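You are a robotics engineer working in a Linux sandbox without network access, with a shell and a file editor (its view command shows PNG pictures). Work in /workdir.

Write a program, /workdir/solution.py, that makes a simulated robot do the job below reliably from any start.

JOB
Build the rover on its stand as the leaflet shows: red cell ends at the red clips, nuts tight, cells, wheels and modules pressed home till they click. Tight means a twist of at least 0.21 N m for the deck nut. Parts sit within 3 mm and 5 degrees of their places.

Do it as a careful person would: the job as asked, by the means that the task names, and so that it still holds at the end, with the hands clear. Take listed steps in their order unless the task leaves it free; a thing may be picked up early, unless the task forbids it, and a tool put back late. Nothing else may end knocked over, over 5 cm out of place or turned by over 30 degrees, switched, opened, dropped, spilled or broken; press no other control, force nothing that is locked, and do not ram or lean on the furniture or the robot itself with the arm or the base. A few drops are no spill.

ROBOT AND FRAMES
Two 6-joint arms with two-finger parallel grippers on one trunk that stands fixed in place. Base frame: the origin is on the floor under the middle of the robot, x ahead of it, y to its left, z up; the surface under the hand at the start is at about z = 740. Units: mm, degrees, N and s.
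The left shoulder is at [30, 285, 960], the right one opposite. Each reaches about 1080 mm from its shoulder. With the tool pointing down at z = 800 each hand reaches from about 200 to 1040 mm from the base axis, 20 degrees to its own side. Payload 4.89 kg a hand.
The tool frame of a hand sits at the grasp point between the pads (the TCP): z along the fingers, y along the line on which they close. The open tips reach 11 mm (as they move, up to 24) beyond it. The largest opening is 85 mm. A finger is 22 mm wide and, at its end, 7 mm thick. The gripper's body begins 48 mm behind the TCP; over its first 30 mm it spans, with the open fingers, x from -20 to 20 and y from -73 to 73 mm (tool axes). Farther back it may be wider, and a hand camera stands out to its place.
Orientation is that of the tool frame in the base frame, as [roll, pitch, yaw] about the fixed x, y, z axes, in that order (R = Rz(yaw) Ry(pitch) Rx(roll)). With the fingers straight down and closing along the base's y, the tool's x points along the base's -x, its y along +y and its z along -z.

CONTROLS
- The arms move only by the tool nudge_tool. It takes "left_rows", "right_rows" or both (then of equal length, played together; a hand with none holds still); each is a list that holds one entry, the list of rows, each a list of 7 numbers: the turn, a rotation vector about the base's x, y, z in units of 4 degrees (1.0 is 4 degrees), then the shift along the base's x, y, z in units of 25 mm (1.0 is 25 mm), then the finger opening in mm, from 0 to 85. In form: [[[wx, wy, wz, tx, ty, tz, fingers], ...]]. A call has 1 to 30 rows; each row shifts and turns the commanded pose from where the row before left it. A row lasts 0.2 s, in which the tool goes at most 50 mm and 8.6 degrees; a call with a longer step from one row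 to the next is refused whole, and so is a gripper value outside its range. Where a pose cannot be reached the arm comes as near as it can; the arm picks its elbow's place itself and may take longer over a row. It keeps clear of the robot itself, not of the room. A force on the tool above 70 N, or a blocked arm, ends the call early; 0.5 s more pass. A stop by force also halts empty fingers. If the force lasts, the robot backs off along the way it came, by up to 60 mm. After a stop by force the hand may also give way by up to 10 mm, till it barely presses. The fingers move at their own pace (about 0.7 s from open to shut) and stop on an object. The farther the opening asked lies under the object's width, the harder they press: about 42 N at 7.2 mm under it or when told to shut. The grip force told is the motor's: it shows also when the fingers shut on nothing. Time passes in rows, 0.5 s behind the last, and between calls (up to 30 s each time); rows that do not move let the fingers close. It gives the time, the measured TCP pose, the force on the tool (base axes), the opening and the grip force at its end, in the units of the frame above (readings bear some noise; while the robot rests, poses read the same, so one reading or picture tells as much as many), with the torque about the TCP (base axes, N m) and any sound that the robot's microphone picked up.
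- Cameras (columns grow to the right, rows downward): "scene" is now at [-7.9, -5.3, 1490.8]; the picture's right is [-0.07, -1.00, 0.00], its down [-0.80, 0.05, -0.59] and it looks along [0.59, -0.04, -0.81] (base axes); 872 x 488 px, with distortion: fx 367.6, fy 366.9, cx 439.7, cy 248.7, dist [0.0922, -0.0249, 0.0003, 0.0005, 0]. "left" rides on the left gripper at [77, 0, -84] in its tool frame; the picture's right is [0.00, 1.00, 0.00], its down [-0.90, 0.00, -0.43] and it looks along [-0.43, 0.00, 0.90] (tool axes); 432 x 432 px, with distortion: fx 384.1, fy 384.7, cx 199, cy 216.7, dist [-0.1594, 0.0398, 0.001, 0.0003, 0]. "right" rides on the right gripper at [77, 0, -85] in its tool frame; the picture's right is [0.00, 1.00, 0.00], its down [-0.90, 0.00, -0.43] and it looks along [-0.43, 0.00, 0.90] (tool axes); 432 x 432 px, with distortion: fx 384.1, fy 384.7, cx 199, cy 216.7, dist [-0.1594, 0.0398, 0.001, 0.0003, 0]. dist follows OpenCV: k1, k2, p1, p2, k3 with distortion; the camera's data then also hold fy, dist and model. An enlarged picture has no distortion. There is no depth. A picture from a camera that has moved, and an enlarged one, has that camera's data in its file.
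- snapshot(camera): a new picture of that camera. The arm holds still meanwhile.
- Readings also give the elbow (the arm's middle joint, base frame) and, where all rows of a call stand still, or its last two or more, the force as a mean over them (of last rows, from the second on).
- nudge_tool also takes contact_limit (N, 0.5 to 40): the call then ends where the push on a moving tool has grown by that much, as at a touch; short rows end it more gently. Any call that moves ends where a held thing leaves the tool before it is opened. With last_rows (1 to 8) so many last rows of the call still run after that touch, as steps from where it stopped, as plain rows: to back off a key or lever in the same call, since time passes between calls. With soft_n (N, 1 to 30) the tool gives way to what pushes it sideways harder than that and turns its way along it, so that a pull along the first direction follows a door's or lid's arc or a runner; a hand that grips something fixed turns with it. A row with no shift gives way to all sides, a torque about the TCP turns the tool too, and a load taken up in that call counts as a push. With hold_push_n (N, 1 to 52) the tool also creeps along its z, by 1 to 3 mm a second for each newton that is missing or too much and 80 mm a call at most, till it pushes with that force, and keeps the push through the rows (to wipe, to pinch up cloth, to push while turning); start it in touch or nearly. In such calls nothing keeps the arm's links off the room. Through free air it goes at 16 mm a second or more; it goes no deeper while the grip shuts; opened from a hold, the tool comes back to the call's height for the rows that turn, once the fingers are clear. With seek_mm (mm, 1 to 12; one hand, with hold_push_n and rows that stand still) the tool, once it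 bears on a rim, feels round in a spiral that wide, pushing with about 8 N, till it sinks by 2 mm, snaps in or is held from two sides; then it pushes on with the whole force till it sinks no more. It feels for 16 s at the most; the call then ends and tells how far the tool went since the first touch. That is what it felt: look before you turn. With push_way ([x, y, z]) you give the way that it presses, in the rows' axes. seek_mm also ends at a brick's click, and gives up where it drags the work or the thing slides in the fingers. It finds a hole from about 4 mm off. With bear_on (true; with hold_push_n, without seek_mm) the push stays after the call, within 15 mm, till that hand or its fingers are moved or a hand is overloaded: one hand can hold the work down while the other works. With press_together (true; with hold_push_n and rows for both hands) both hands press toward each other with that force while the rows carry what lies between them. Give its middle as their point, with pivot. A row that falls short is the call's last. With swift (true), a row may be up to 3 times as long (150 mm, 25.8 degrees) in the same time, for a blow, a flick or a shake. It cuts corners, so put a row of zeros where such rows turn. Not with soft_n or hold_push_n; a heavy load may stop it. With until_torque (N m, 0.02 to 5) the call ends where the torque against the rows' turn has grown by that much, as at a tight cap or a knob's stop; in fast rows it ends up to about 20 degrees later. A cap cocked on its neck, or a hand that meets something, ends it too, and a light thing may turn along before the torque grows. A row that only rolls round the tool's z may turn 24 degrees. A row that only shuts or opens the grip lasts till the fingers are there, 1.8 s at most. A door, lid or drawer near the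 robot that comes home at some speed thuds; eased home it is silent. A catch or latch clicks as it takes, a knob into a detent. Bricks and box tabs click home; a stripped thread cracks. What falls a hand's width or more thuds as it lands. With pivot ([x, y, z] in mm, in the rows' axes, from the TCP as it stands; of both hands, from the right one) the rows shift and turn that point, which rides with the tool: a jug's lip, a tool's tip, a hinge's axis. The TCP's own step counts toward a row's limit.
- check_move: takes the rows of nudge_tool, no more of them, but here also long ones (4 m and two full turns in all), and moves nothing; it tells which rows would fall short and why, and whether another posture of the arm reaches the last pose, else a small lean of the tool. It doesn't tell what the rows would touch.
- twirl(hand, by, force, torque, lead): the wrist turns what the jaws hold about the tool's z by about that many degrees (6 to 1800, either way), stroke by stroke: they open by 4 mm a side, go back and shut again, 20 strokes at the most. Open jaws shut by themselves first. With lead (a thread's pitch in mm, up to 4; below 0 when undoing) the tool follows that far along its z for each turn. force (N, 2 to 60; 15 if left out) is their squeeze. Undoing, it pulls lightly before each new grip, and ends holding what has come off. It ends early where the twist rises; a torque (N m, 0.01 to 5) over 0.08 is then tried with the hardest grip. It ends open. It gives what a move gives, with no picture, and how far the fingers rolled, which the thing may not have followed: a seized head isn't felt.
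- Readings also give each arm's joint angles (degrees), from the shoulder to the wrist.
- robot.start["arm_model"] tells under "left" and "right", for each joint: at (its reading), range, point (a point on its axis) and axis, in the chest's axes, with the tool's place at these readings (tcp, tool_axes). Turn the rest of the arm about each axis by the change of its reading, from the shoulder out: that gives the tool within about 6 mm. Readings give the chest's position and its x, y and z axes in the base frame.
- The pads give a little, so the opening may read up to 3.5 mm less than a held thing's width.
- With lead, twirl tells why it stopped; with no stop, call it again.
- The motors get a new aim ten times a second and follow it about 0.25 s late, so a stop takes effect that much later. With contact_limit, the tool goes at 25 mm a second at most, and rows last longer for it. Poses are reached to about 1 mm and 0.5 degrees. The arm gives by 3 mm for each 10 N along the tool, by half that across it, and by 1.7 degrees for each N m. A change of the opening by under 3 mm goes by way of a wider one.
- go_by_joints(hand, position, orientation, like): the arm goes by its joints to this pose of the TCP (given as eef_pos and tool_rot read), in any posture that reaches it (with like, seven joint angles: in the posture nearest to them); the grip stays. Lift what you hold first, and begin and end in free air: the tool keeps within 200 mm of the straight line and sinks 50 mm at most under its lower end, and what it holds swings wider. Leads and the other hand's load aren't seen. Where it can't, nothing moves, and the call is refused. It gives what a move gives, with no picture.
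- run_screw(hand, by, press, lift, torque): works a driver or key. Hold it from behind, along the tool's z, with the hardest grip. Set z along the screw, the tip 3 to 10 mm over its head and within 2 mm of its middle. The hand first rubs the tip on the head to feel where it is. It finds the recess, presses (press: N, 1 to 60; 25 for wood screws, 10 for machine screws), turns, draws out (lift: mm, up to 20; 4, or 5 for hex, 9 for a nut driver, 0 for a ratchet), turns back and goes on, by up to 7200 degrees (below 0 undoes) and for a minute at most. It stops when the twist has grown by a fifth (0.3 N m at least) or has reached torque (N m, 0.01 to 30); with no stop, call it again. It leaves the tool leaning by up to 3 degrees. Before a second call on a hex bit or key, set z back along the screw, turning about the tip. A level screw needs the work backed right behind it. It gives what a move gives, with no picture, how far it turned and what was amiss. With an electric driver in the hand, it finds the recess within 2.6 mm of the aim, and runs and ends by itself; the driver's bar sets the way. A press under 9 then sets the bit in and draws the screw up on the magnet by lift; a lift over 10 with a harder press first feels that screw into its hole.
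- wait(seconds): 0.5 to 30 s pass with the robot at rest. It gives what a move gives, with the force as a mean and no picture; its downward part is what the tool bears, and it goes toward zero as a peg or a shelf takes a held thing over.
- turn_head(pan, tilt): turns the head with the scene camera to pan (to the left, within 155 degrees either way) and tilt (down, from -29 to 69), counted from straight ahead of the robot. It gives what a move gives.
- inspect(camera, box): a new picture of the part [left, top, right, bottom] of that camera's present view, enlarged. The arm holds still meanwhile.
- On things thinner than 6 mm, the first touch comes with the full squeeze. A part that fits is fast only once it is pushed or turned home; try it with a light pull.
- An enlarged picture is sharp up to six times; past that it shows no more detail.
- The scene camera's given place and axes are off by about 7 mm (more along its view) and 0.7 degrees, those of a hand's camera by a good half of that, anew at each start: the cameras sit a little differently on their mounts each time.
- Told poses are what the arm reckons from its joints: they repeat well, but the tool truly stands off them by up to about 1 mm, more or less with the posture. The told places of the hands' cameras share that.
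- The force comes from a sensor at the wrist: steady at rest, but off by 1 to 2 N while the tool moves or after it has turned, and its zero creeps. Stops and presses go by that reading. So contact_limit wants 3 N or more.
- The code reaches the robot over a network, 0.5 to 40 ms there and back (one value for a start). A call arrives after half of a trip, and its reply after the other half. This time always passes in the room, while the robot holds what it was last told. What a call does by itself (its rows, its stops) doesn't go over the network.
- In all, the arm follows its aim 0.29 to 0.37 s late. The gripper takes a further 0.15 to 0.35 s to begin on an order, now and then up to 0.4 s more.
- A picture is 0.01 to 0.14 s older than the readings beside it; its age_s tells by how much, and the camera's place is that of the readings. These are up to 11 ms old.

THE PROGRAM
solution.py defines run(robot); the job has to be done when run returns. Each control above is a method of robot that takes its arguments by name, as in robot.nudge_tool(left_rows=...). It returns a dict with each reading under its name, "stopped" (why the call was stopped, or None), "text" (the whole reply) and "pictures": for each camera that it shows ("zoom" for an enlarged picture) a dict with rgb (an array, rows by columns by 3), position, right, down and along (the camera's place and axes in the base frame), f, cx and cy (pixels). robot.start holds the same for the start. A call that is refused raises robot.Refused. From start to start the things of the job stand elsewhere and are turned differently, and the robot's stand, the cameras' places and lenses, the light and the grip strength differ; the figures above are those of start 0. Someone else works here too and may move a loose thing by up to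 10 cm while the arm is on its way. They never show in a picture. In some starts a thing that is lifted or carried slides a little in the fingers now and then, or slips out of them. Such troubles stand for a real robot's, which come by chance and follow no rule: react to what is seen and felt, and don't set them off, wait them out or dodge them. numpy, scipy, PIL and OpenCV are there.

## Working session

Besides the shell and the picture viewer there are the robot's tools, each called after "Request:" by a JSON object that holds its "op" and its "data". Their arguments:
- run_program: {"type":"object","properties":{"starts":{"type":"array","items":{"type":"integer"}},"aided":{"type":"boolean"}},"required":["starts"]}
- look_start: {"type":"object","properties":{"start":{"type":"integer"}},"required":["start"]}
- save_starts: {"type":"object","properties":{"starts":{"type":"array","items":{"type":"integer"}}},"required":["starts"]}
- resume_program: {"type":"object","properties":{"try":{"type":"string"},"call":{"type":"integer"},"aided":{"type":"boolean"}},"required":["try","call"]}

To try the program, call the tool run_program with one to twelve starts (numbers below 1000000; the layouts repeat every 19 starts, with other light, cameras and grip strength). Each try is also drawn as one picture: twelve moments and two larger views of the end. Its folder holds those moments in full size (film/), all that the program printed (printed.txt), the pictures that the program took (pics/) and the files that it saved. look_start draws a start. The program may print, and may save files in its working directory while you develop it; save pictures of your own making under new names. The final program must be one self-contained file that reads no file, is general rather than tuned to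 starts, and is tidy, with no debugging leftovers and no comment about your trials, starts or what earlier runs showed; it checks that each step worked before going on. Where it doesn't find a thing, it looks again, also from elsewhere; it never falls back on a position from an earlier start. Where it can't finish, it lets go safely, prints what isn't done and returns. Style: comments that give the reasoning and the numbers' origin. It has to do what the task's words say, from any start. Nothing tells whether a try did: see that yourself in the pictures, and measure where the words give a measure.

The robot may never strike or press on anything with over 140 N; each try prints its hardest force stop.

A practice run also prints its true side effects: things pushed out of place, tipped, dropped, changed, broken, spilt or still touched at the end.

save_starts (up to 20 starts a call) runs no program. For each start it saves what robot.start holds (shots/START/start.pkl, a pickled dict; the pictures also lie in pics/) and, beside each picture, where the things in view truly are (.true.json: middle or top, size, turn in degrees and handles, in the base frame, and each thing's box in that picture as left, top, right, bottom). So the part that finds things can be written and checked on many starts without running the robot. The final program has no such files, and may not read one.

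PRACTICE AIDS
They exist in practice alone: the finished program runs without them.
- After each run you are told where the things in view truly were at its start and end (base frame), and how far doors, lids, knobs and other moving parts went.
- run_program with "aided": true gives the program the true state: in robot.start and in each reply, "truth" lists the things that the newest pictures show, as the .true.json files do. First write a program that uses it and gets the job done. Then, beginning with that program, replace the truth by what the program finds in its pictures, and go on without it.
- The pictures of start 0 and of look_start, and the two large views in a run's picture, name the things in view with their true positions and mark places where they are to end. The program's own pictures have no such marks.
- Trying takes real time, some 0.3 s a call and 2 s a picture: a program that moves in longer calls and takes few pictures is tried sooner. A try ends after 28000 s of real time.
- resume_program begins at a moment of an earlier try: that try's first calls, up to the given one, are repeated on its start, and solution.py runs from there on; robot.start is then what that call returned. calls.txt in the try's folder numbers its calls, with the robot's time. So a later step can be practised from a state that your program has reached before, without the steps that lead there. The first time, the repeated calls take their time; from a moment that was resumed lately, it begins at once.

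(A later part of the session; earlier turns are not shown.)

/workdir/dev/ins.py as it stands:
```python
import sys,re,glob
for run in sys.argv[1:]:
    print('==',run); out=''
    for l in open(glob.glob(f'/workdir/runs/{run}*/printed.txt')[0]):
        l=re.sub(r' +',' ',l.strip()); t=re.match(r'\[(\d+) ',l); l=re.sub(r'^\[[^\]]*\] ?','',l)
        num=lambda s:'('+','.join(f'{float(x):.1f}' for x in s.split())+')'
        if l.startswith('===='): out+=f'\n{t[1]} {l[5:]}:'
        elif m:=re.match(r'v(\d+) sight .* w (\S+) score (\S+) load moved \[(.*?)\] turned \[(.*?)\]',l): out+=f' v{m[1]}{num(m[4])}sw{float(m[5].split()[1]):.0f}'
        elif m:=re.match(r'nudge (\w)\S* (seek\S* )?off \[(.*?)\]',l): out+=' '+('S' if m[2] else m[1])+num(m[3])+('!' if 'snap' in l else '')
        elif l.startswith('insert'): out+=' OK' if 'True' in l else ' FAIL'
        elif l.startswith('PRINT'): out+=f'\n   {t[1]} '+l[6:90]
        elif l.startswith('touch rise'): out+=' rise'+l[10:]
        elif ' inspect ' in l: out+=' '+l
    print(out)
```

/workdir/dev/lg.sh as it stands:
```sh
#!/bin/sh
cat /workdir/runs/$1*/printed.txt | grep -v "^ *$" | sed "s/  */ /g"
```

Request:
{"op": "run_program", "data": {"starts": [93,46,54,38], "aided": true}}

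```text
start 93: the program ran to its end; ended at 1194 s after 540 calls; force stops 0; side effects: none; picture: runs/018_start93/film.png
truly, at the start (base frame, mm): gear motor middle [400.0, 212.0, 760.0], turned 90.0 degrees; gear motor middle [400.0, -113.0, 760.0], turned 90.0 degrees; gear motor middle [455.0, 212.0, 760.0], turned 90.0 degrees; gear motor middle [455.0, -113.0, 760.0], turned 90.0 degrees; deck spacer middle [679.0, -46.0, 760.0], turned 154.0 degrees; deck spacer middle [316.0, 428.0, 747.0], turned -93.0 degrees; top deck middle [635.0, -220.0, 765.0], turned 0.0 degrees; rover wheel middle [420.0, 325.0, 758.0], turned -90.0 degrees; rover wheel middle [420.0, -225.0, 758.0], turned -90.0 degrees; rover wheel middle [420.0, 415.0, 758.0], turned -90.0 degrees; rover wheel middle [420.0, -315.0, 758.0], turned -90.0 degrees; battery cell middle [616.0, 139.0, 759.0], turned 30.0 degrees; deck nut middle [566.0, -35.0, 757.0], turned -49.0 degrees; battery cell middle [604.0, 263.0, 759.0], turned 127.0 degrees; deck nut middle [491.0, -172.0, 757.0], turned -26.0 degrees; controller board middle [497.0, 294.0, 760.0], turned 102.0 degrees
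truly, at the end (base frame, mm): gear motor middle [470.0, 93.0, 791.0], turned 91.0 degrees; gear motor middle [470.0, 8.0, 791.0], turned 89.0 degrees; gear motor middle [601.0, 93.0, 791.0], turned 92.0 degrees; gear motor middle [601.0, 8.0, 791.0], turned 88.0 degrees; deck spacer middle [601.0, 50.0, 791.0], turned 157.0 degrees; top deck middle [536.0, 51.0, 808.0], turned -90.0 degrees; rover wheel middle [601.0, 115.0, 791.0], turned -179.0 degrees; rover wheel middle [601.0, -14.0, 791.0], turned 0.0 degrees; rover wheel middle [470.0, 115.0, 791.0], turned 180.0 degrees; rover wheel middle [470.0, -15.0, 791.0], turned 1.0 degrees; battery cell middle [557.0, 50.0, 791.0], turned -90.0 degrees; deck nut middle [601.0, 50.0, 821.0], turned 23.0 degrees; battery cell middle [513.0, 50.0, 791.0], turned -90.0 degrees; deck nut middle [469.0, 50.0, 821.0], turned -24.0 degrees; controller board middle [536.0, 51.0, 818.0], turned -89.0 degrees; sonar sensor middle [442.0, 51.0, 824.0], turned -90.0 degrees
                                                                                                                                                                                                                                                                                                                                                                                                                                                                                                                                                                                                                                                                                                                                                                                                                                                                                                                                                                                                                                                                                                                                                                                                                                                                                                                                                                                                                        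                                                                                                                                                                                                                                                                                                                                                                                                                                                                                                                                                                                                                                                                                                                                                                                                                                                                                                                                                          
spacer: the spacer is not where it was
motor: the left arm was stopped: stopped in row 4 (left hand): the held thing left the tool; the commanded pos
sonar: the sonar is not in the fingers
The rover is built.

start 46: the program ran to its end; ended at 1006 s after 483 calls; force stops 0; side effects: none; picture: runs/018_start46/film.png
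truly, at the start (base frame, mm): gear motor middle [450.0, 263.0, 760.0], turned 90.0 degrees; gear motor middle [450.0, -63.0, 760.0], turned 90.0 degrees; gear motor middle [505.0, 263.0, 760.0], turned 90.0 degrees; gear motor middle [505.0, -63.0, 760.0], turned 90.0 degrees; deck spacer middle [616.0, 288.0, 760.0], turned -109.0 degrees; deck spacer middle [373.0, 250.0, 750.0], turned -178.0 degrees; top deck middle [685.0, -170.0, 765.0], turned 0.0 degrees; rover wheel middle [470.0, 375.0, 758.0], turned -90.0 degrees; rover wheel middle [382.0, -141.0, 757.0], turned 104.0 degrees; rover wheel middle [470.0, 465.0, 758.0], turned -90.0 degrees; rover wheel middle [470.0, -265.0, 758.0], turned -90.0 degrees; battery cell middle [697.0, 180.0, 759.0], turned 155.0 degrees; deck nut middle [581.0, -38.0, 757.0], turned 12.0 degrees; battery cell middle [665.0, 310.0, 759.0], turned 92.0 degrees; deck nut middle [619.0, -115.0, 757.0], turned -20.0 degrees; controller board middle [488.0, 186.0, 760.0], turned 118.0 degrees
truly, at the end (base frame, mm): gear motor middle [518.0, 142.0, 791.0], turned 90.0 degrees; gear motor middle [518.0, 57.0, 791.0], turned 89.0 degrees; gear motor middle [650.0, 142.0, 791.0], turned 89.0 degrees; gear motor middle [650.0, 57.0, 791.0], turned 89.0 degrees; deck spacer middle [650.0, 99.0, 791.0], turned -111.0 degrees; top deck middle [585.0, 99.0, 808.0], turned -90.0 degrees; rover wheel middle [650.0, 164.0, 791.0], turned -179.0 degrees; rover wheel middle [650.0, 34.0, 791.0], turned 179.0 degrees; rover wheel middle [519.0, 165.0, 791.0], turned 179.0 degrees; rover wheel middle [518.0, 35.0, 791.0], turned 0.0 degrees; battery cell middle [606.0, 99.0, 790.0], turned -90.0 degrees; deck nut middle [650.0, 99.0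, 821.0], turned 13.0 degrees; battery cell middle [562.0, 99.0, 791.0], turned -90.0 degrees; deck nut middle [518.0, 100.0, 821.0], turned -24.0 degrees; controller board middle [585.0, 99.0, 818.0], turned -90.0 degrees; sonar sensor middle [490.0, 99.0, 824.0], turned -90.0 degrees
                                                                                                                                                                                                                                                                                                                                                                                                                                                                                                                                                                                                                                                                                                                                                                                                                                                                                                                                                                                                                                                                                                                                                                                                                                                                                                                                                                                                                                                                                                                                                                                                                                                                                                                                                                                                                                                                                                                                                                                                                                                                                                                                                                                                 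                                                                                                                                                                                                                                                                                                                                                                              
The rover is built.

start 54: the program ran to its end; ended at 1012 s after 470 calls; force stops 0; side effects: none; picture: runs/018_start54/film.png
truly, at the start (base frame, mm): gear motor middle [500.0, 163.0, 760.0], turned 89.0 degrees; gear motor middle [500.0, -163.0, 760.0], turned 91.0 degrees; gear motor middle [555.0, 163.0, 760.0], turned 89.0 degrees; gear motor middle [555.0, -163.0, 760.0], turned 91.0 degrees; deck spacer middle [497.0, -110.0, 760.0], turned 117.0 degrees; deck spacer middle [570.0, 95.0, 760.0], turned -11.0 degrees; top deck middle [735.0, -270.0, 765.0], turned 0.0 degrees; rover wheel middle [418.0, 236.0, 754.0], turned -60.0 degrees; rover wheel middle [475.0, -239.0, 758.0], turned 78.0 degrees; rover wheel middle [520.0, 365.0, 758.0], turned -90.0 degrees; rover wheel middle [520.0, -365.0, 758.0], turned -90.0 degrees; battery cell middle [740.0, 217.0, 759.0], turned -27.0 degrees; deck nut middle [655.0, -97.0, 757.0], turned 160.0 degrees; battery cell middle [684.0, 180.0, 759.0], turned -90.0 degrees; deck nut middle [621.0, -148.0, 757.0], turned 58.0 degrees; controller board middle [736.0, 89.0, 760.0], turned 3.0 degrees
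truly, at the end (base frame, mm): gear motor middle [570.0, 43.0, 791.0], turned 93.0 degrees; gear motor middle [570.0, -42.0, 791.0], turned 91.0 degrees; gear motor middle [701.0, 43.0, 791.0], turned 94.0 degrees; gear motor middle [701.0, -42.0, 791.0], turned 90.0 degrees; deck spacer middle [702.0, 0.0, 791.0], turned -16.0 degrees; top deck middle [636.0, 0.0, 808.0], turned -90.0 degrees; rover wheel middle [701.0, 65.0, 791.0], turned -179.0 degrees; rover wheel middle [701.0, -64.0, 791.0], turned -180.0 degrees; rover wheel middle [570.0, 65.0, 791.0], turned 0.0 degrees; rover wheel middle [570.0, -64.0, 791.0], turned 1.0 degrees; battery cell middle [614.0, 0.0, 791.0], turned -91.0 degrees; deck nut middle [570.0, 0.0, 821.0], turned -161.0 degrees; battery cell middle [658.0, 0.0, 791.0], turned -90.0 degrees; deck nut middle [702.0, 0.0, 821.0], turned 59.0 degrees; controller board middle [636.0, 0.0, 818.0], turned -90.0 degrees; sonar sensor middle [542.0, 0.0, 824.0], turned -90.0 degrees
                                                                                                                                                                                                                                                                                                                                                                                                                                                                                                                                                                                                                                                                                                                                                                                                                                                                                                                                                                                                                                                                                                                                                                                                                                                                                                                                                                                                                            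                                                                                                                                                                                                                                                                                                                                                                                                                                                                                                                                                                                                                                                                                                                                                                                                                                                                                                                                                                                                   
nut: the nut is not where it was
controller: the left arm was stopped: stopped in row 18 (left hand): the held thing left the tool; the command
The rover is built.

start 38: the program ran to its end; ended at 1038 s after 477 calls; force stops 0; side effects: none; picture: runs/018_start38/film.png
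truly, at the start (base frame, mm): gear motor middle [450.0, 163.0, 760.0], turned 89.0 degrees; gear motor middle [450.0, -162.0, 760.0], turned 91.0 degrees; gear motor middle [505.0, 163.0, 760.0], turned 89.0 degrees; gear motor middle [505.0, -162.0, 760.0], turned 91.0 degrees; deck spacer middle [553.0, -158.0, 760.0], turned 129.0 degrees; deck spacer middle [630.0, 114.0, 760.0], turned 135.0 degrees; top deck middle [698.0, -166.0, 762.0], turned -174.0 degrees; rover wheel middle [434.0, 243.0, 758.0], turned -90.0 degrees; rover wheel middle [470.0, -275.0, 758.0], turned -90.0 degrees; rover wheel middle [470.0, 365.0, 758.0], turned -90.0 degrees; rover wheel middle [470.0, -365.0, 758.0], turned -90.0 degrees; battery cell middle [718.0, 120.0, 759.0], turned -101.0 degrees; deck nut middle [606.0, -126.0, 757.0], turned 123.0 degrees; battery cell middle [634.0, 180.0, 759.0], turned -90.0 degrees; deck nut middle [537.0, -247.0, 757.0], turned -2.0 degrees; controller board middle [665.0, 280.0, 760.0], turned -90.0 degrees
truly, at the end (base frame, mm): gear motor middle [520.0, 43.0, 791.0], turned 90.0 degrees; gear motor middle [520.0, -42.0, 791.0], turned 92.0 degrees; gear motor middle [651.0, 43.0, 791.0], turned 90.0 degrees; gear motor middle [651.0, -42.0, 791.0], turned 91.0 degrees; deck spacer middle [651.0, 1.0, 791.0], turned 134.0 degrees; top deck middle [586.0, 0.0, 808.0], turned -90.0 degrees; rover wheel middle [651.0, 65.0, 791.0], turned -180.0 degrees; rover wheel middle [651.0, -64.0, 791.0], turned 0.0 degrees; rover wheel middle [520.0, 66.0, 791.0], turned 179.0 degrees; rover wheel middle [520.0, -64.0, 791.0], turned 1.0 degrees; battery cell middle [608.0, 1.0, 790.0], turned -90.0 degrees; deck nut middle [651.0,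 1.0, 821.0], turned 121.0 degrees; battery cell middle [564.0, 1.0, 790.0], turned -90.0 degrees; deck nut middle [519.0, 1.0, 821.0], turned -21.0 degrees; controller board middle [586.0, 0.0, 818.0], turned -90.0 degrees; sonar sensor middle [492.0, 0.0, 824.0], turned -90.0 degrees
                                                                                                                                                                                                                                                                                                                                                                                                                                                                                                                                                                                                                                                                                                                                                                                                                                                                                                                                                                                                                                                                                                                                                                                                                                                                                                                                                                                                                                                                                                                                                                                                                                                                                                                                                                                                                                                                                                                                                                                                                                                                                                                                                                                                 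                                                                                                                                                                                                                                                                                                  
wheel: the wheel is not in the fingers
wheel: the wheel is not where it was
The rover is built.
```

```bash
cd /workdir; python3 dev/ins.py 018_start93 018_start46 018_start54 018_start38 | cut -c1-260
```

```text
== 018_start93
 rise -1.09
68 spacer: v15(-0.0,-0.1,-0.7)sw3 c(-0.2,-0.4,37.9) S(-1.5,0.5,-4.1) OK v16 inspect spacer True 0.26 [-0. -2.5 0. -0. -0. 0.2]
139 spacer:
   155 spacer: the spacer is not where it was v24(-0.9,-0.0,1.1)sw-0 c(-0.0,-0.3,7.3) S(1.4,-0.1,-6.3) OK v25 inspect spacer True 0.2 [-0.1 -1.3 -0. -0. -0. -0.3]
273 cell: v27(0.0,1.1,0.1)sw3 c(0.2,0.4,6.5) h(0.4,0.1,2.0)! OK
308 cell: v29(0.5,-0.7,0.1)sw-0 c(-0.2,-0.1,5.5) h(-0.3,-0.1,0.8)! OK
342 line sensor: v31(0.2,0.3,0.0)sw-0 h(-0.1,0.1,-0.5)! OK
385 motor:
   408 motor: the left arm was stopped: stopped in row 4 (left hand): the held thing left t v35(-0.4,0.9,-0.0)sw0 c(2.5,4.0,10.3) c(0.6,3.6,10.7) c(0.5,4.5,6.3) c(0.4,-0.5,7.0) c(0.4,-0.2,1.7) OK rise 0.25
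462 motor: v37(0.4,-0.5,0.3)sw2 c(2.8,4.0,9.8) c(-0.2,3.5,5.5) c(-0.1,-2.1,6.8) c(-0.3,-1.8,0.8) OK rise -0.37
508 motor: v41(-0.2,-0.3,0.5)sw-3 c(-2.2,-4.1,10.6) c(0.0,-4.0,10.1) c(-0.8,-3.9,10.7) c(0.5,-3.7,4.8) c(1.0,0.5,6.3) c(0.6,0.5,4.8) c(0.7,0.6,5.8) c(0.4,0.3,3.8) OK rise 0.64
614 motor: v43(0.0,0.4,0.2)sw1 c(-2.5,-4.1,9.3) c(0.7,-4.7,9.1) c(-0.7,-3.6,9.5) c(0.6,-3.7,9.1) c(-1.1,-4.6,9.2) c(0.9,-3.8,9.3) c(-0.1,-4.8,5.0) c(-0.8,0.8,6.0) c(-0.2,0.6,0.5) OK rise -0.18
676 deck: v45(0.3,0.1,-0.3)sw1 c(0.1,-0.3,23.5) S(-3.2,-2.2,0.2) OK v46 inspect deck True 0.66 [-0.2 -0.8 -0. -1. -0.6 0.6]
724 nut: v48(0.3,0.1,0.0)sw0 c(-0.0,0.3,7.7) OK
754 nut: v50(-0.0,0.0,-0.0)sw-1 c(0.1,0.1,7.1) OK
783 wheel: v52(-1.1,1.1,1.6)sw0 h(0.8,-1.6,-0.3)! OK
828 wheel: v55(-0.5,1.1,2.4)sw1 h(-0.1,-3.0,-0.2)! OK
870 wheel: v57(0.8,-0.0,0.1)sw-1 h(0.4,1.3,0.7)! OK
913 wheel: v59(0.5,0.1,0.1)sw-0 c(-0.2,0.9,0.7)! h(-0.1,1.8,1.1) OK
952 controller: v61(0.8,0.5,0.2)sw-0 c(0.5,-0.3,0.7)! h(0.8,-0.5,0.4) OK
1000 beacon: v64(0.8,-0.1,0.0)sw-1 c(0.7,0.0,7.7) h(0.5,0.2,1.0)! OK
1043 sonar:
   1062 sonar: the sonar is not in the fingers v72(0.4,-0.1,-0.0)sw-1 c(0.1,0.1,-0.6)! h(0.1,0.2,-0.7) OK
   1186 The rover is built.
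== 018_start46
 rise -1.95
77 spacer: v16(0.5,-0.8,0.0)sw-0 c(0.2,-0.7,38.2) S(-2.1,-0.9,-4.8) OK v17 inspect spacer True 0.32 [ 0. -2. -0. -0.2 0.2 0. ]
147 spacer: v19(-0.6,-0.3,-0.0)sw-2 c(0.3,-0.2,38.8) S(-1.2,-0.8,-5.0) OK v20 inspect spacer True 0.32 [ 0. -2.3 0. -0.2 -0.1 0.2]
182 cell: v22(1.2,0.0,0.1)sw0 c(0.7,-0.1,5.2) h(0.5,-0.1,-0.3)! OK
219 cell: v24(-3.5,0.2,2.5)sw-1 c(0.1,0.1,5.3) h(0.0,0.1,0.1)! OK
253 line sensor: v26(0.5,-0.7,0.0)sw-1 c(0.3,0.1,-0.1)! h(0.4,-0.1,-0.1) OK
284 motor: v28(-0.1,0.0,0.3)sw2 c(2.5,4.1,9.8) c(-0.5,4.2,5.4) c(-0.2,-2.1,0.9) OK rise -0.11
329 motor: v32(0.6,-0.2,0.4)sw-2 c(2.5,3.7,11.7) c(0.5,4.0,11.8) c(-0.0,4.1,11.7) c(-0.4,3.9,5.3) c(-0.4,1.0,6.8) c(-0.2,1.6,2.4) OK rise -0.29
411 motor: v36(-0.3,0.2,0.1)sw-0 c(-1.9,-4.2,9.6) c(-0.4,-3.9,5.3) c(-0.1,-0.8,6.8) c(-0.1,-0.7,0.2) OK rise 0.33
484 motor: v38(0.1,0.1,0.3)sw2 c(-2.7,-3.9,9.5) c(0.6,-4.2,9.7) c(-0.8,-3.8,9.4) c(0.5,-4.5,9.7) c(-0.8,-3.5,9.6) c(0.6,-4.5,9.8) c(-0.3,-3.8,9.4) c(0.3,-3.5,9.7) c(-1.8,-4.0,9.7) c(1.6,-4.7,9.5) c(-0.8,-4.0,9.5) c(0.6,-3.9,9.7) c(-1.8,-3.3,9.7) c(2.0,-4.6,9.5
578 deck: v41(-0.1,-0.2,0.6)sw-0 c(0.0,0.5,2.0) S(-2.7,-1.2,1.5) OK v42 inspect deck True 0.68 [-0.2 -0.2 -0.6 -1. 0.1 1. ]
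641 nut: v44(-0.6,-0.3,-0.0)sw-1 c(1.0,0.3,6.5) OK
670 nut: v46(-0.3,-0.0,-0.0)sw-1 c(0.9,-0.3,7.0) OK
697 wheel: v50(-1.1,-0.2,3.3)sw2 c(1.0,10.6,-0.0) h(-0.1,-1.7,-0.1)! OK
749 wheel: v52(-1.0,-0.1,4.0)sw2 h(-0.7,-3.9,-0.2)! OK
786 wheel: v54(0.3,0.2,0.1)sw-0 c(0.3,-11.4,0.1) h(-0.0,-1.4,0.2) S(0.3,0.7,1.4)! h(0.6,1.0,1.7) OK
831 wheel: v56(0.9,-0.1,-0.2)sw0 h(0.2,2.4,-0.4)! OK
871 controller: v58(0.6,-0.7,0.2)sw-0 c(0.2,0.2,8.3) h(0.6,-0.1,8.1) S(-1.8,-1.1,0.8)! h(-1.7,-1.2,0.7) OK
921 beacon: v60(-0.4,-0.1,-0.0)sw0 h(0.7,-0.3,-1.5)! OK
958 sonar: v62(0.3,-0.9,0.1)sw-2 c(0.0,0.1,7.9) h(0.0,-0.1,1.2)! OK
   1000 The rover is built.
== 018_start54
 rise -0.74
69 spacer: v14(0.4,0.5,0.0)sw0 OK v15 inspect spacer True 0.31 [ 0.1 -2.5 -0. -0. 0.1 0.4]
131 spacer: v17(0.2,0.2,0.0)sw-0 OK v18 inspect spacer True 0.32 [ 0.1 -2.3 0. -0. -0.2 -0.4]
174 cell: v20(-0.2,-0.3,0.1)sw1 c(0.3,0.2,7.3) h(0.1,0.2,3.4) S(0.6,1.1,2.9)! h(0.6,1.0,2.7) OK
223 cell: v22(1.1,-0.2,0.1)sw1 c(0.3,0.1,10.6) c(-0.1,0.3,7.3) h(-0.2,0.1,2.7) S(-0.0,0.1,2.5)! h(-0.0,0.1,2.5) OK
264 line sensor: v24(-0.8,0.4,0.1)sw-0 c(0.1,-0.5,-0.2)! h(0.1,-0.6,-0.2) OK
298 motor: v28(0.5,-0.5,0.3)sw2 c(3.0,3.7,10.4) c(-0.3,4.4,10.6) c(0.3,3.4,5.7) c(0.4,-2.1,1.7) OK rise -0.11
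381 motor: v30(-0.6,0.0,0.1)sw-1 c(2.9,3.8,11.4) c(0.3,3.8,6.3) c(-0.5,0.4,7.4) c(-0.5,0.5,2.5) OK rise -0.42
425 motor: v34(0.0,0.1,0.2)sw1 c(-2.4,-4.9,9.7) c(0.3,-3.7,5.5) c(0.2,1.3,6.3) c(0.3,1.0,0.8) OK rise 0.81
511 motor: v36(0.5,0.2,0.4)sw-2 c(-2.5,-4.0,9.3) c(0.9,-3.7,9.5) c(-0.9,-4.7,9.2) c(0.1,-3.7,9.2) c(-0.6,-4.2,9.2) c(1.1,-3.7,9.3) c(0.0,-4.5,9.4) c(-0.1,-3.4,4.8) c(-0.5,1.0,6.2) c(-0.3,0.4,0.4) OK rise 0.41
578 deck: v38(1.7,-0.0,-1.5)sw0 c(-0.2,0.1,0.5) OK v39 inspect deck True 0.7 [-0.6 -0.4 0.5 0.4 0.2 0.5]
619 nut: v41(-0.6,0.2,-0.0)sw-1 c(0.8,-0.3,6.7) OK
648 nut:
   659 nut: the nut is not where it was v45(0.3,0.5,0.0)sw1 c(0.6,-0.4,19.2) S(-0.6,-0.6,8.0) OK
696 wheel: v48(0.8,0.0,0.3)sw-3 c(0.4,0.7,0.6) h(0.8,-1.9,0.8)! OK
736 wheel: v50(-1.5,-0.2,3.0)sw6 h(-0.1,-3.4,1.1)! OK
773 wheel: v52(-0.2,-0.2,-0.1)sw0 h(0.5,1.4,0.8)! OK
819 wheel: v54(0.2,-0.3,-0.3)sw0 c(0.1,0.9,-0.6)! h(-0.4,2.3,-0.6) OK
855 controller:
   882 controller: the left arm was stopped: stopped in row 18 (left hand): the held thing  v58(1.2,0.6,0.1)sw-1 c(-0.7,-0.3,1.4)! h(-0.5,-0.4,1.0) OK
925 beacon: v60(-0.2,0.0,-0.0)sw0 h(0.9,-0.1,-1.6)! OK
963 sonar: v63(0.2,0.8,0.1)sw-1 c(-0.2,-0.1,7.4) h(-0.1,-0.6,0.9)! OK
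   1004 The rover is built.
== 018_start38
 rise -1.29
68 spacer: v14(-0.3,0.5,-0.0)sw0 OK v15 inspect spacer True 0.31 [-0.3 -1.9 0. -0.1 0.4 0.5]
122 spacer: v17(0.1,0.6,0.0)sw-0 OK v18 inspect spacer True 0.33 [ 0.5 -4.6 0. -0.2 0. 0.4]
162 cell: v20(-0.1,0.2,0.0)sw-0 c(0.1,0.1,6.0) h(0.3,0.2,0.3)! OK
205 cell: v22(-0.3,0.2,0.1)sw-0 c(0.2,0.2,6.1) h(0.6,-0.0,0.6)! OK
237 line sensor: v24(-0.1,0.2,-0.1)sw-1 h(0.2,0.4,-0.6)! OK
279 motor: v26(-0.3,-0.3,0.2)sw1 c(2.7,3.9,9.6) c(-0.1,3.9,9.9) c(0.6,4.0,6.1) c(0.3,-0.1,7.0) c(0.4,0.1,1.1) OK rise -0.2
332 motor: v28(-2.0,-0.2,3.6)sw-2 c(3.1,4.3,8.0) c(-0.3,3.2,2.2) c(-0.7,-1.4,3.6) c(-0.6,-0.7,-1.1) OK rise -0.61
381 motor: v32(0.2,0.1,0.3)sw2 c(-2.4,-4.2,9.8) c(-0.2,-4.1,5.4) c(-0.4,1.1,6.0) OK rise 0.37
470 motor: v36(-0.6,0.0,0.2)sw-1 c(-2.3,-3.8,9.5) c(0.7,-4.0,9.3) c(-1.1,-4.2,9.6) c(0.7,-4.0,9.3) c(-1.0,-3.8,9.4) c(1.2,-4.2,9.5) c(-0.5,-4.2,4.8) c(-0.6,-0.2,6.0) c(-0.6,-0.6,0.4) OK rise -0.03
562 deck: v38(-0.0,0.8,0.3)sw-0 c(0.4,-0.4,1.9) S(-1.2,-1.8,1.4) OK v39 inspect deck True 0.71 [-0. -0.4 -0. -0.9 -0.5 1. ]
612 nut: v41(0.0,0.3,-0.0)sw-0 c(-0.3,-0.3,7.7) OK
649 nut: v43(-0.9,0.4,-0.1)sw-1 c(0.3,-0.5,16.8) S(0.9,0.1,1.8) OK
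694 wheel: v45(0.7,-0.2,0.4)sw-2 c(0.8,13.3,0.1) h(1.1,5.3,0.4) S(1.4,-0.1,0.9)! h(1.6,-0.5,1.4) OK
741 wheel:
   759 wheel: the wheel is not in the fingers
   769 wheel: the wheel is not where it was v50(0.1,-0.5,0.3)sw-2 c(-0.2,-0.9,0.2) h(-0.2,-3.0,0.8)! OK
811 wheel: v52(0.3,0.2,0.2)sw-2 c(0.6,-12.2,0.5) h(0.6,-3.3,0.3) S(0.1,0.6,1.0)! h(0.4,0.8,1.2) OK
857 wheel: v54(-0.3,0.0,-0.1)sw1 c(0.2,1.5,-0.1)! h(-0.2,2.7,0.1) OK
897 controller: v56(0.4,1.0,0.2)sw0 c(-0.2,-0.1,1.2)! h(-0.2,-0.3,1.1) OK
941 beacon: v58(0.5,0.5,0.0)sw-0 c(0.4,-0.3,-0.7)! h(0.5,-0.3,-1.4) OK
980 sonar: v61(-0.4,0.6,0.0)sw-2 c(0.1,-0.5,6.8) h(0.0,0.1,0.7)! OK
   1031 The rover is built.
```

```bash
cd /workdir; for r in 018_start93 017_start74 015_start74 017_start39 018_start54; do echo "== $r"; dev/lg.sh $r | grep -B7 -A7 "held thing left the tool; the" | cut -c1-210 | head -16; done; tail -n 12 runs/018_start*/printed.txt | grep end
```

```text
== 018_start93
[385 706s c162] ==== motor
[385 706s c162] plan motor 0.4s cost 5.7 left w20 o36 lean 0/0 yaw 85/90 mid [-8. 0. 28.] slide [0. 0. 0.]
[397 720s c167] v32 measure motor True 0.63 at [-80.2 161.7 -21. ] moved [ 0.5 -0.6 0.6] tipped 0.24
[397 721s c167] v32 measure motor True 0.64 at [-134.7 161.4 -20.9] moved [ 1. -0.8 0.9] tipped 1.48
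[397 722s c167] v32 measure controller True 0.37 at [-38.2 243.5 -20.3] moved [ 0.8 -0.7 0.7] tipped 0.43
[397 722s c167] plan motor 0.2s cost 5.3 left w20 o36 lean 0/0 yaw 90/90 mid [-8. 0. 28.] slide [0. 0. 0.]
[408 738s c171] nudge F [ 0.1 0.3 -0.7] w 9.7 stopped in row 4 (left hand): the held thing left the tool :: 
[408 738s c171] PRINT motor: the left arm was stopped: stopped in row 4 (left hand): the held thing left the tool; the commanded pose is now the measured one
[414 747s c175] v33 search 0.4s motor 0.60[-80 164 -22] MISSING []
[414 747s c175] plan motor 0.4s cost 5.1 left w20 o36 lean 0/0 yaw -93/-90 mid [ 9. 0. 28.] slide [0. 0. 0.]
[419 754s c177] v34 measure motor True 0.64 at [-79. 164.1 -21. ] moved [0.6 0.6 0.6] tipped 2.06
[419 754s c177] v34 measure motor True 0.46 at [-134.3 163.7 -20.9] moved [0.4 2.3 0.1] tipped 2.37
[419 755s c177] v34 measure controller True 0.44 at [-38.1 244.3 -20.4] moved [ 0.1 0.8 -0.1] tipped 1.0
[419 756s c177] plan motor 0.2s cost 5.2 left w20 o36 lean 2/0 yaw -93/-90 mid [ 8. 0. 28.] slide [0. 0. 0.]
[436 784s c186] v35 sight motor w 19.9 score 0.52 load moved [-0.37 0.91 -0.01] turned [-0. 0.2 0.1] rover [-0.04 0.18 0.41]
--
== 017_start74
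[206 315s c101] touch rise -0.15
[206 315s c101] ==== motor
[206 315s c101] plan motor 0.4s cost 6.1 right w20 o36 lean 0/0 yaw 89/90 mid [ 8. 0. 28.] slide [0. 0. 0.]
[206 316s c101] plan nut 0.3s cost 4.8 left w28 o44 lean 0/0 yaw -75/0 mid [-0. 0. 22.] slide [0. 0. 0.]
[211 322s c105] v19 measure nut True 0.8 at [ 31.6 -84. -24. ] moved [0.2 0.8 0. ] tipped 0.02
[211 322s c105] plan nut 0.1s cost 4.8 left w28 o44 lean 0/0 yaw -75/0 mid [ 0. 0. 22.] slide [0. 0. 0.]
[221 332s c110] nudge F [-0.1 0.1 -0.4] w 18.4 stopped in row 2 (left hand): the held thing left the tool :: 
[221 332s c110] PRINT motor: the left arm was stopped: stopped in row 2 (left hand): the held thing left the tool; the commanded pose is now the measured one
[235 343s c116] v20 search 0.3s nut 0.71[ 14 -82 -24] MISSING []
[235 343s c116] plan motor 0.5s cost 5.4 right w20 o36 lean 0/0 yaw 89/90 mid [ 8. 0. 28.] slide [0. 0. 0.]
[235 344s c116] plan nut 0.3s cost 4.5 right w28 o44 lean 0/0 yaw 90/0 mid [-0. 0. 22.] slide [0. 0. 0.]
[240 349s c118] v21 measure nut True 0.8 at [ 13.1 -81.8 -23.9] moved [-0.6 0.1 0.2] tipped 0.97
[240 349s c118] v21 measure line sensor True 0.43 at [ -30.6 -138.8 -25.7] moved [ 0.2 0.4 -0.1] tipped 0.27
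[240 349s c118] plan nut 0.1s cost 4.5 right w28 o44 lean 1/0 yaw 90/0 mid [-0. 0. 22.] slide [0. 0. 0.]
[260 373s c125] nudge cont=4 F [0.3 0.1 0.8] w 28.0 TOUCH :: 
--
== 015_start74
[379 512s c197] ==== motor
[379 513s c197] plan motor 0.9s cost 8.0 left w20 o36 lean 0/0 yaw 85/89 mid [-8. 0. 24.] slide [0. 0. 0.]
[392 523s c202] v33 measure motor True 0.67 at [-83.3 160.5 -20.9] moved [ 0.7 -0.2 0.1] tipped 1.54
[392 523s c202] v33 measure motor True 0.65 at [-138.4 159.9 -21.3] moved [ 0.7 -0.2 -0.1] tipped 0.52
[392 524s c202] v33 measure controller True 0.36 at [-42.5 243.3 -20.3] moved [ 1.1 0. -0. ] tipped 0.33
[392 524s c202] plan motor 0.3s cost 7.6 left w20 o36 lean 2/0 yaw 89/89 mid [-8. 0. 24.] slide [0. 0. 0.]
[406 537s c210] nudge F [-0.7 -0.3 0. ] w 9.6 stopped in row 3 (left hand): the held thing left the tool :: 
[406 537s c210] PRINT motor: the left arm was stopped: stopped in row 3 (left hand): the held thing left the tool; the commanded pose is now the measured one
[413 543s c215] v34 search 0.2s motor 0.60[-91 161 -21] MISSING []
[413 544s c215] plan motor 0.7s cost 6.7 left w20 o36 lean 0/0 yaw -85/-91 mid [ 8. -0. 26.] slide [0. 0. 0.]
[418 548s c217] v35 measure motor True 0.66 at [-90.7 162.1 -21.4] moved [ 0.2 0.7 -0.3] tipped 1.06
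[418 549s c217] v35 measure motor True 0.51 at [-137.6 161.1 -20.9] moved [0.8 1.3 0.4] tipped 1.77
[418 550s c217] v35 measure controller True 0.31 at [-42.1 243.4 -20.3] moved [ 0.4 0.1 -0.1] tipped 0.66
[418 550s c217] plan motor 0.3s cost 7.4 left w20 o36 lean 1/0 yaw -84/-91 mid [ 9. 0. 24.] slide [0. 0. 0.]
[435 566s c227] v36 sight motor w 20.0 score 0.59 load moved [-0.28 -0.31 0.11] turned [ 0. -0.6 0.2] rover [ 0.01 -0.44 0.59]
--
== 017_start39
[115 183s c49] v15 measure controller True 0.48 at [ 21. 340.6 -20.2] moved [0.6 0.2 0.1] tipped 1.04
[120 189s c52] plan motor 0.4s cost 6.3 left w20 o36 lean 0/0 yaw 90/90 mid [-9. 0. 28.] slide [0. 0. 0.]
[126 197s c56] v16 measure motor True 0.66 at [-78.7 162.9 -21. ] moved [ 2.3 -0.4 0.3] tipped 0.73
[126 198s c56] v16 measure motor True 0.62 at [-134.1 163. -21.2] moved [ 2.2 -0.2 0.1] tipped 0.49
[126 198s c56] v16 measure wheel True 0.39 at [-68.5 235. -23.2] moved [3.3 1.4 0. ] tipped 0.72
[126 198s c56] plan motor 0.2s cost 6.3 left w20 o36 lean 1/0 yaw 90/90 mid [-9. 0. 28.] slide [0. 0. 0.]
[137 214s c61] nudge F [ 0.4 0.3 -0.3] w 10.0 stopped in row 8 (left hand): the held thing left the tool :: 
[137 214s c61] PRINT motor: the left arm was stopped: stopped in row 8 (left hand): the held thing left the tool; the commanded pose is now the measured one
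[145 225s c66] v17 search 0.2s motor 0.52[ -6 107 -21] MISSING []
[145 225s c66] plan motor 0.4s cost 6.9 left w20 o36 lean 0/0 yaw -87/-90 mid [ 8. 0. 28.] slide [0. 0. 0.]
[150 234s c69] v18 measure motor True 0.58 at [ -7.3 106.9 -21.2] moved [-0.8 -0.2 -0.2] tipped 0.77
[150 235s c69] plan motor 0.2s cost 6.9 left w20 o36 lean 1/0 yaw -87/-90 mid [ 8. -0. 28.] slide [0. 0. 0.]
[161 250s c75] v19 sight motor w 20.0 score 0.53 load moved [0.06 0.43 0.18] turned [-0. -0.6 0.3] rover [-0.04 0.47 -0.57]
[162 252s c76] trim 1 calls, aim [ 0.02 -0.01 18. ] left [ 0.11 0.02 0.15 0.09 -0.04 -0.1 ]
[166 259s c78] nudge cont=4 off [2.38 4.38 9.3 ] F [0. 0. 1.] w 20.0 TOUCH :: 
--
== 018_start54
[851 1543s c399] nudge hold=9 off [-0.43 2.34 -0.64] F [-1.4 -8.4 0.2] w 56.1 None :: 
[852 1545s c400] insert wheel True off [-0.43 2.14 -0.74]
[855 1549s c402] ==== controller
[855 1549s c402] plan controller 0.2s cost 5.1 left w44 o60 lean 1/0 yaw 0/-179 mid [ 0. 0. 18.] slide [0. 0. 0.]
[866 1561s c407] v55 measure controller True 0.48 at [-18.4 279.7 -20.4] moved [ 0.4 -0. -0.2] tipped 1.04
[866 1561s c407] plan controller 0.1s cost 4.4 left w44 o60 lean 1/0 yaw 0/-179 mid [ 0. 0. 18.] slide [0. 0. 0.]
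[882 1582s c412] nudge F [-0.8 2.5 -3.7] w 33.6 stopped in row 18 (left hand): the held thing left the tool :: 
[882 1582s c412] PRINT controller: the left arm was stopped: stopped in row 18 (left hand): the held thing left the tool; the commanded pose is now the measured one
[890 1591s c416] v56 search 1.1s controller 0.41[ -8 140 -21] MISSING []
[890 1591s c416] plan controller 0.2s cost 4.5 left w44 o60 lean 0/0 yaw 85/1 mid [-0. 0. 18.] slide [0. 0. 0.]
[896 1602s c419] v57 measure controller True 0.47 at [ -7.9 138.4 -20.1] moved [ 0.3 -1.2 1.1] tipped 1.27
[896 1603s c419] plan controller 0.2s cost 4.5 left w44 o60 lean 1/0 yaw 85/1 mid [-0. 0. 18.] slide [0. 0. 0.]
[912 1627s c425] v58 sight controller w 44.1 score 0.43 load moved [1.2 0.61 0.14] turned [ 0.1 -0.7 -0.3] rover [-0.54 -0.62 -0.09]
[915 1630s c426] trim 1 calls, aim [ 0.05 -0.06 12. ] left [ 0.24 0.07 0.15 0.45 -0.5 0.29]
[918 1637s c427] nudge cont=4 off [-0.71 -0.26 1.41] F [ 0.3 -0.2 1. ] w 44.1 TOUCH :: heard: snap | 
--
[1038 1867s c477] end
[1006 1918s c483] end
[1012 1771s c470] end
[1194 2010s c540] end
```

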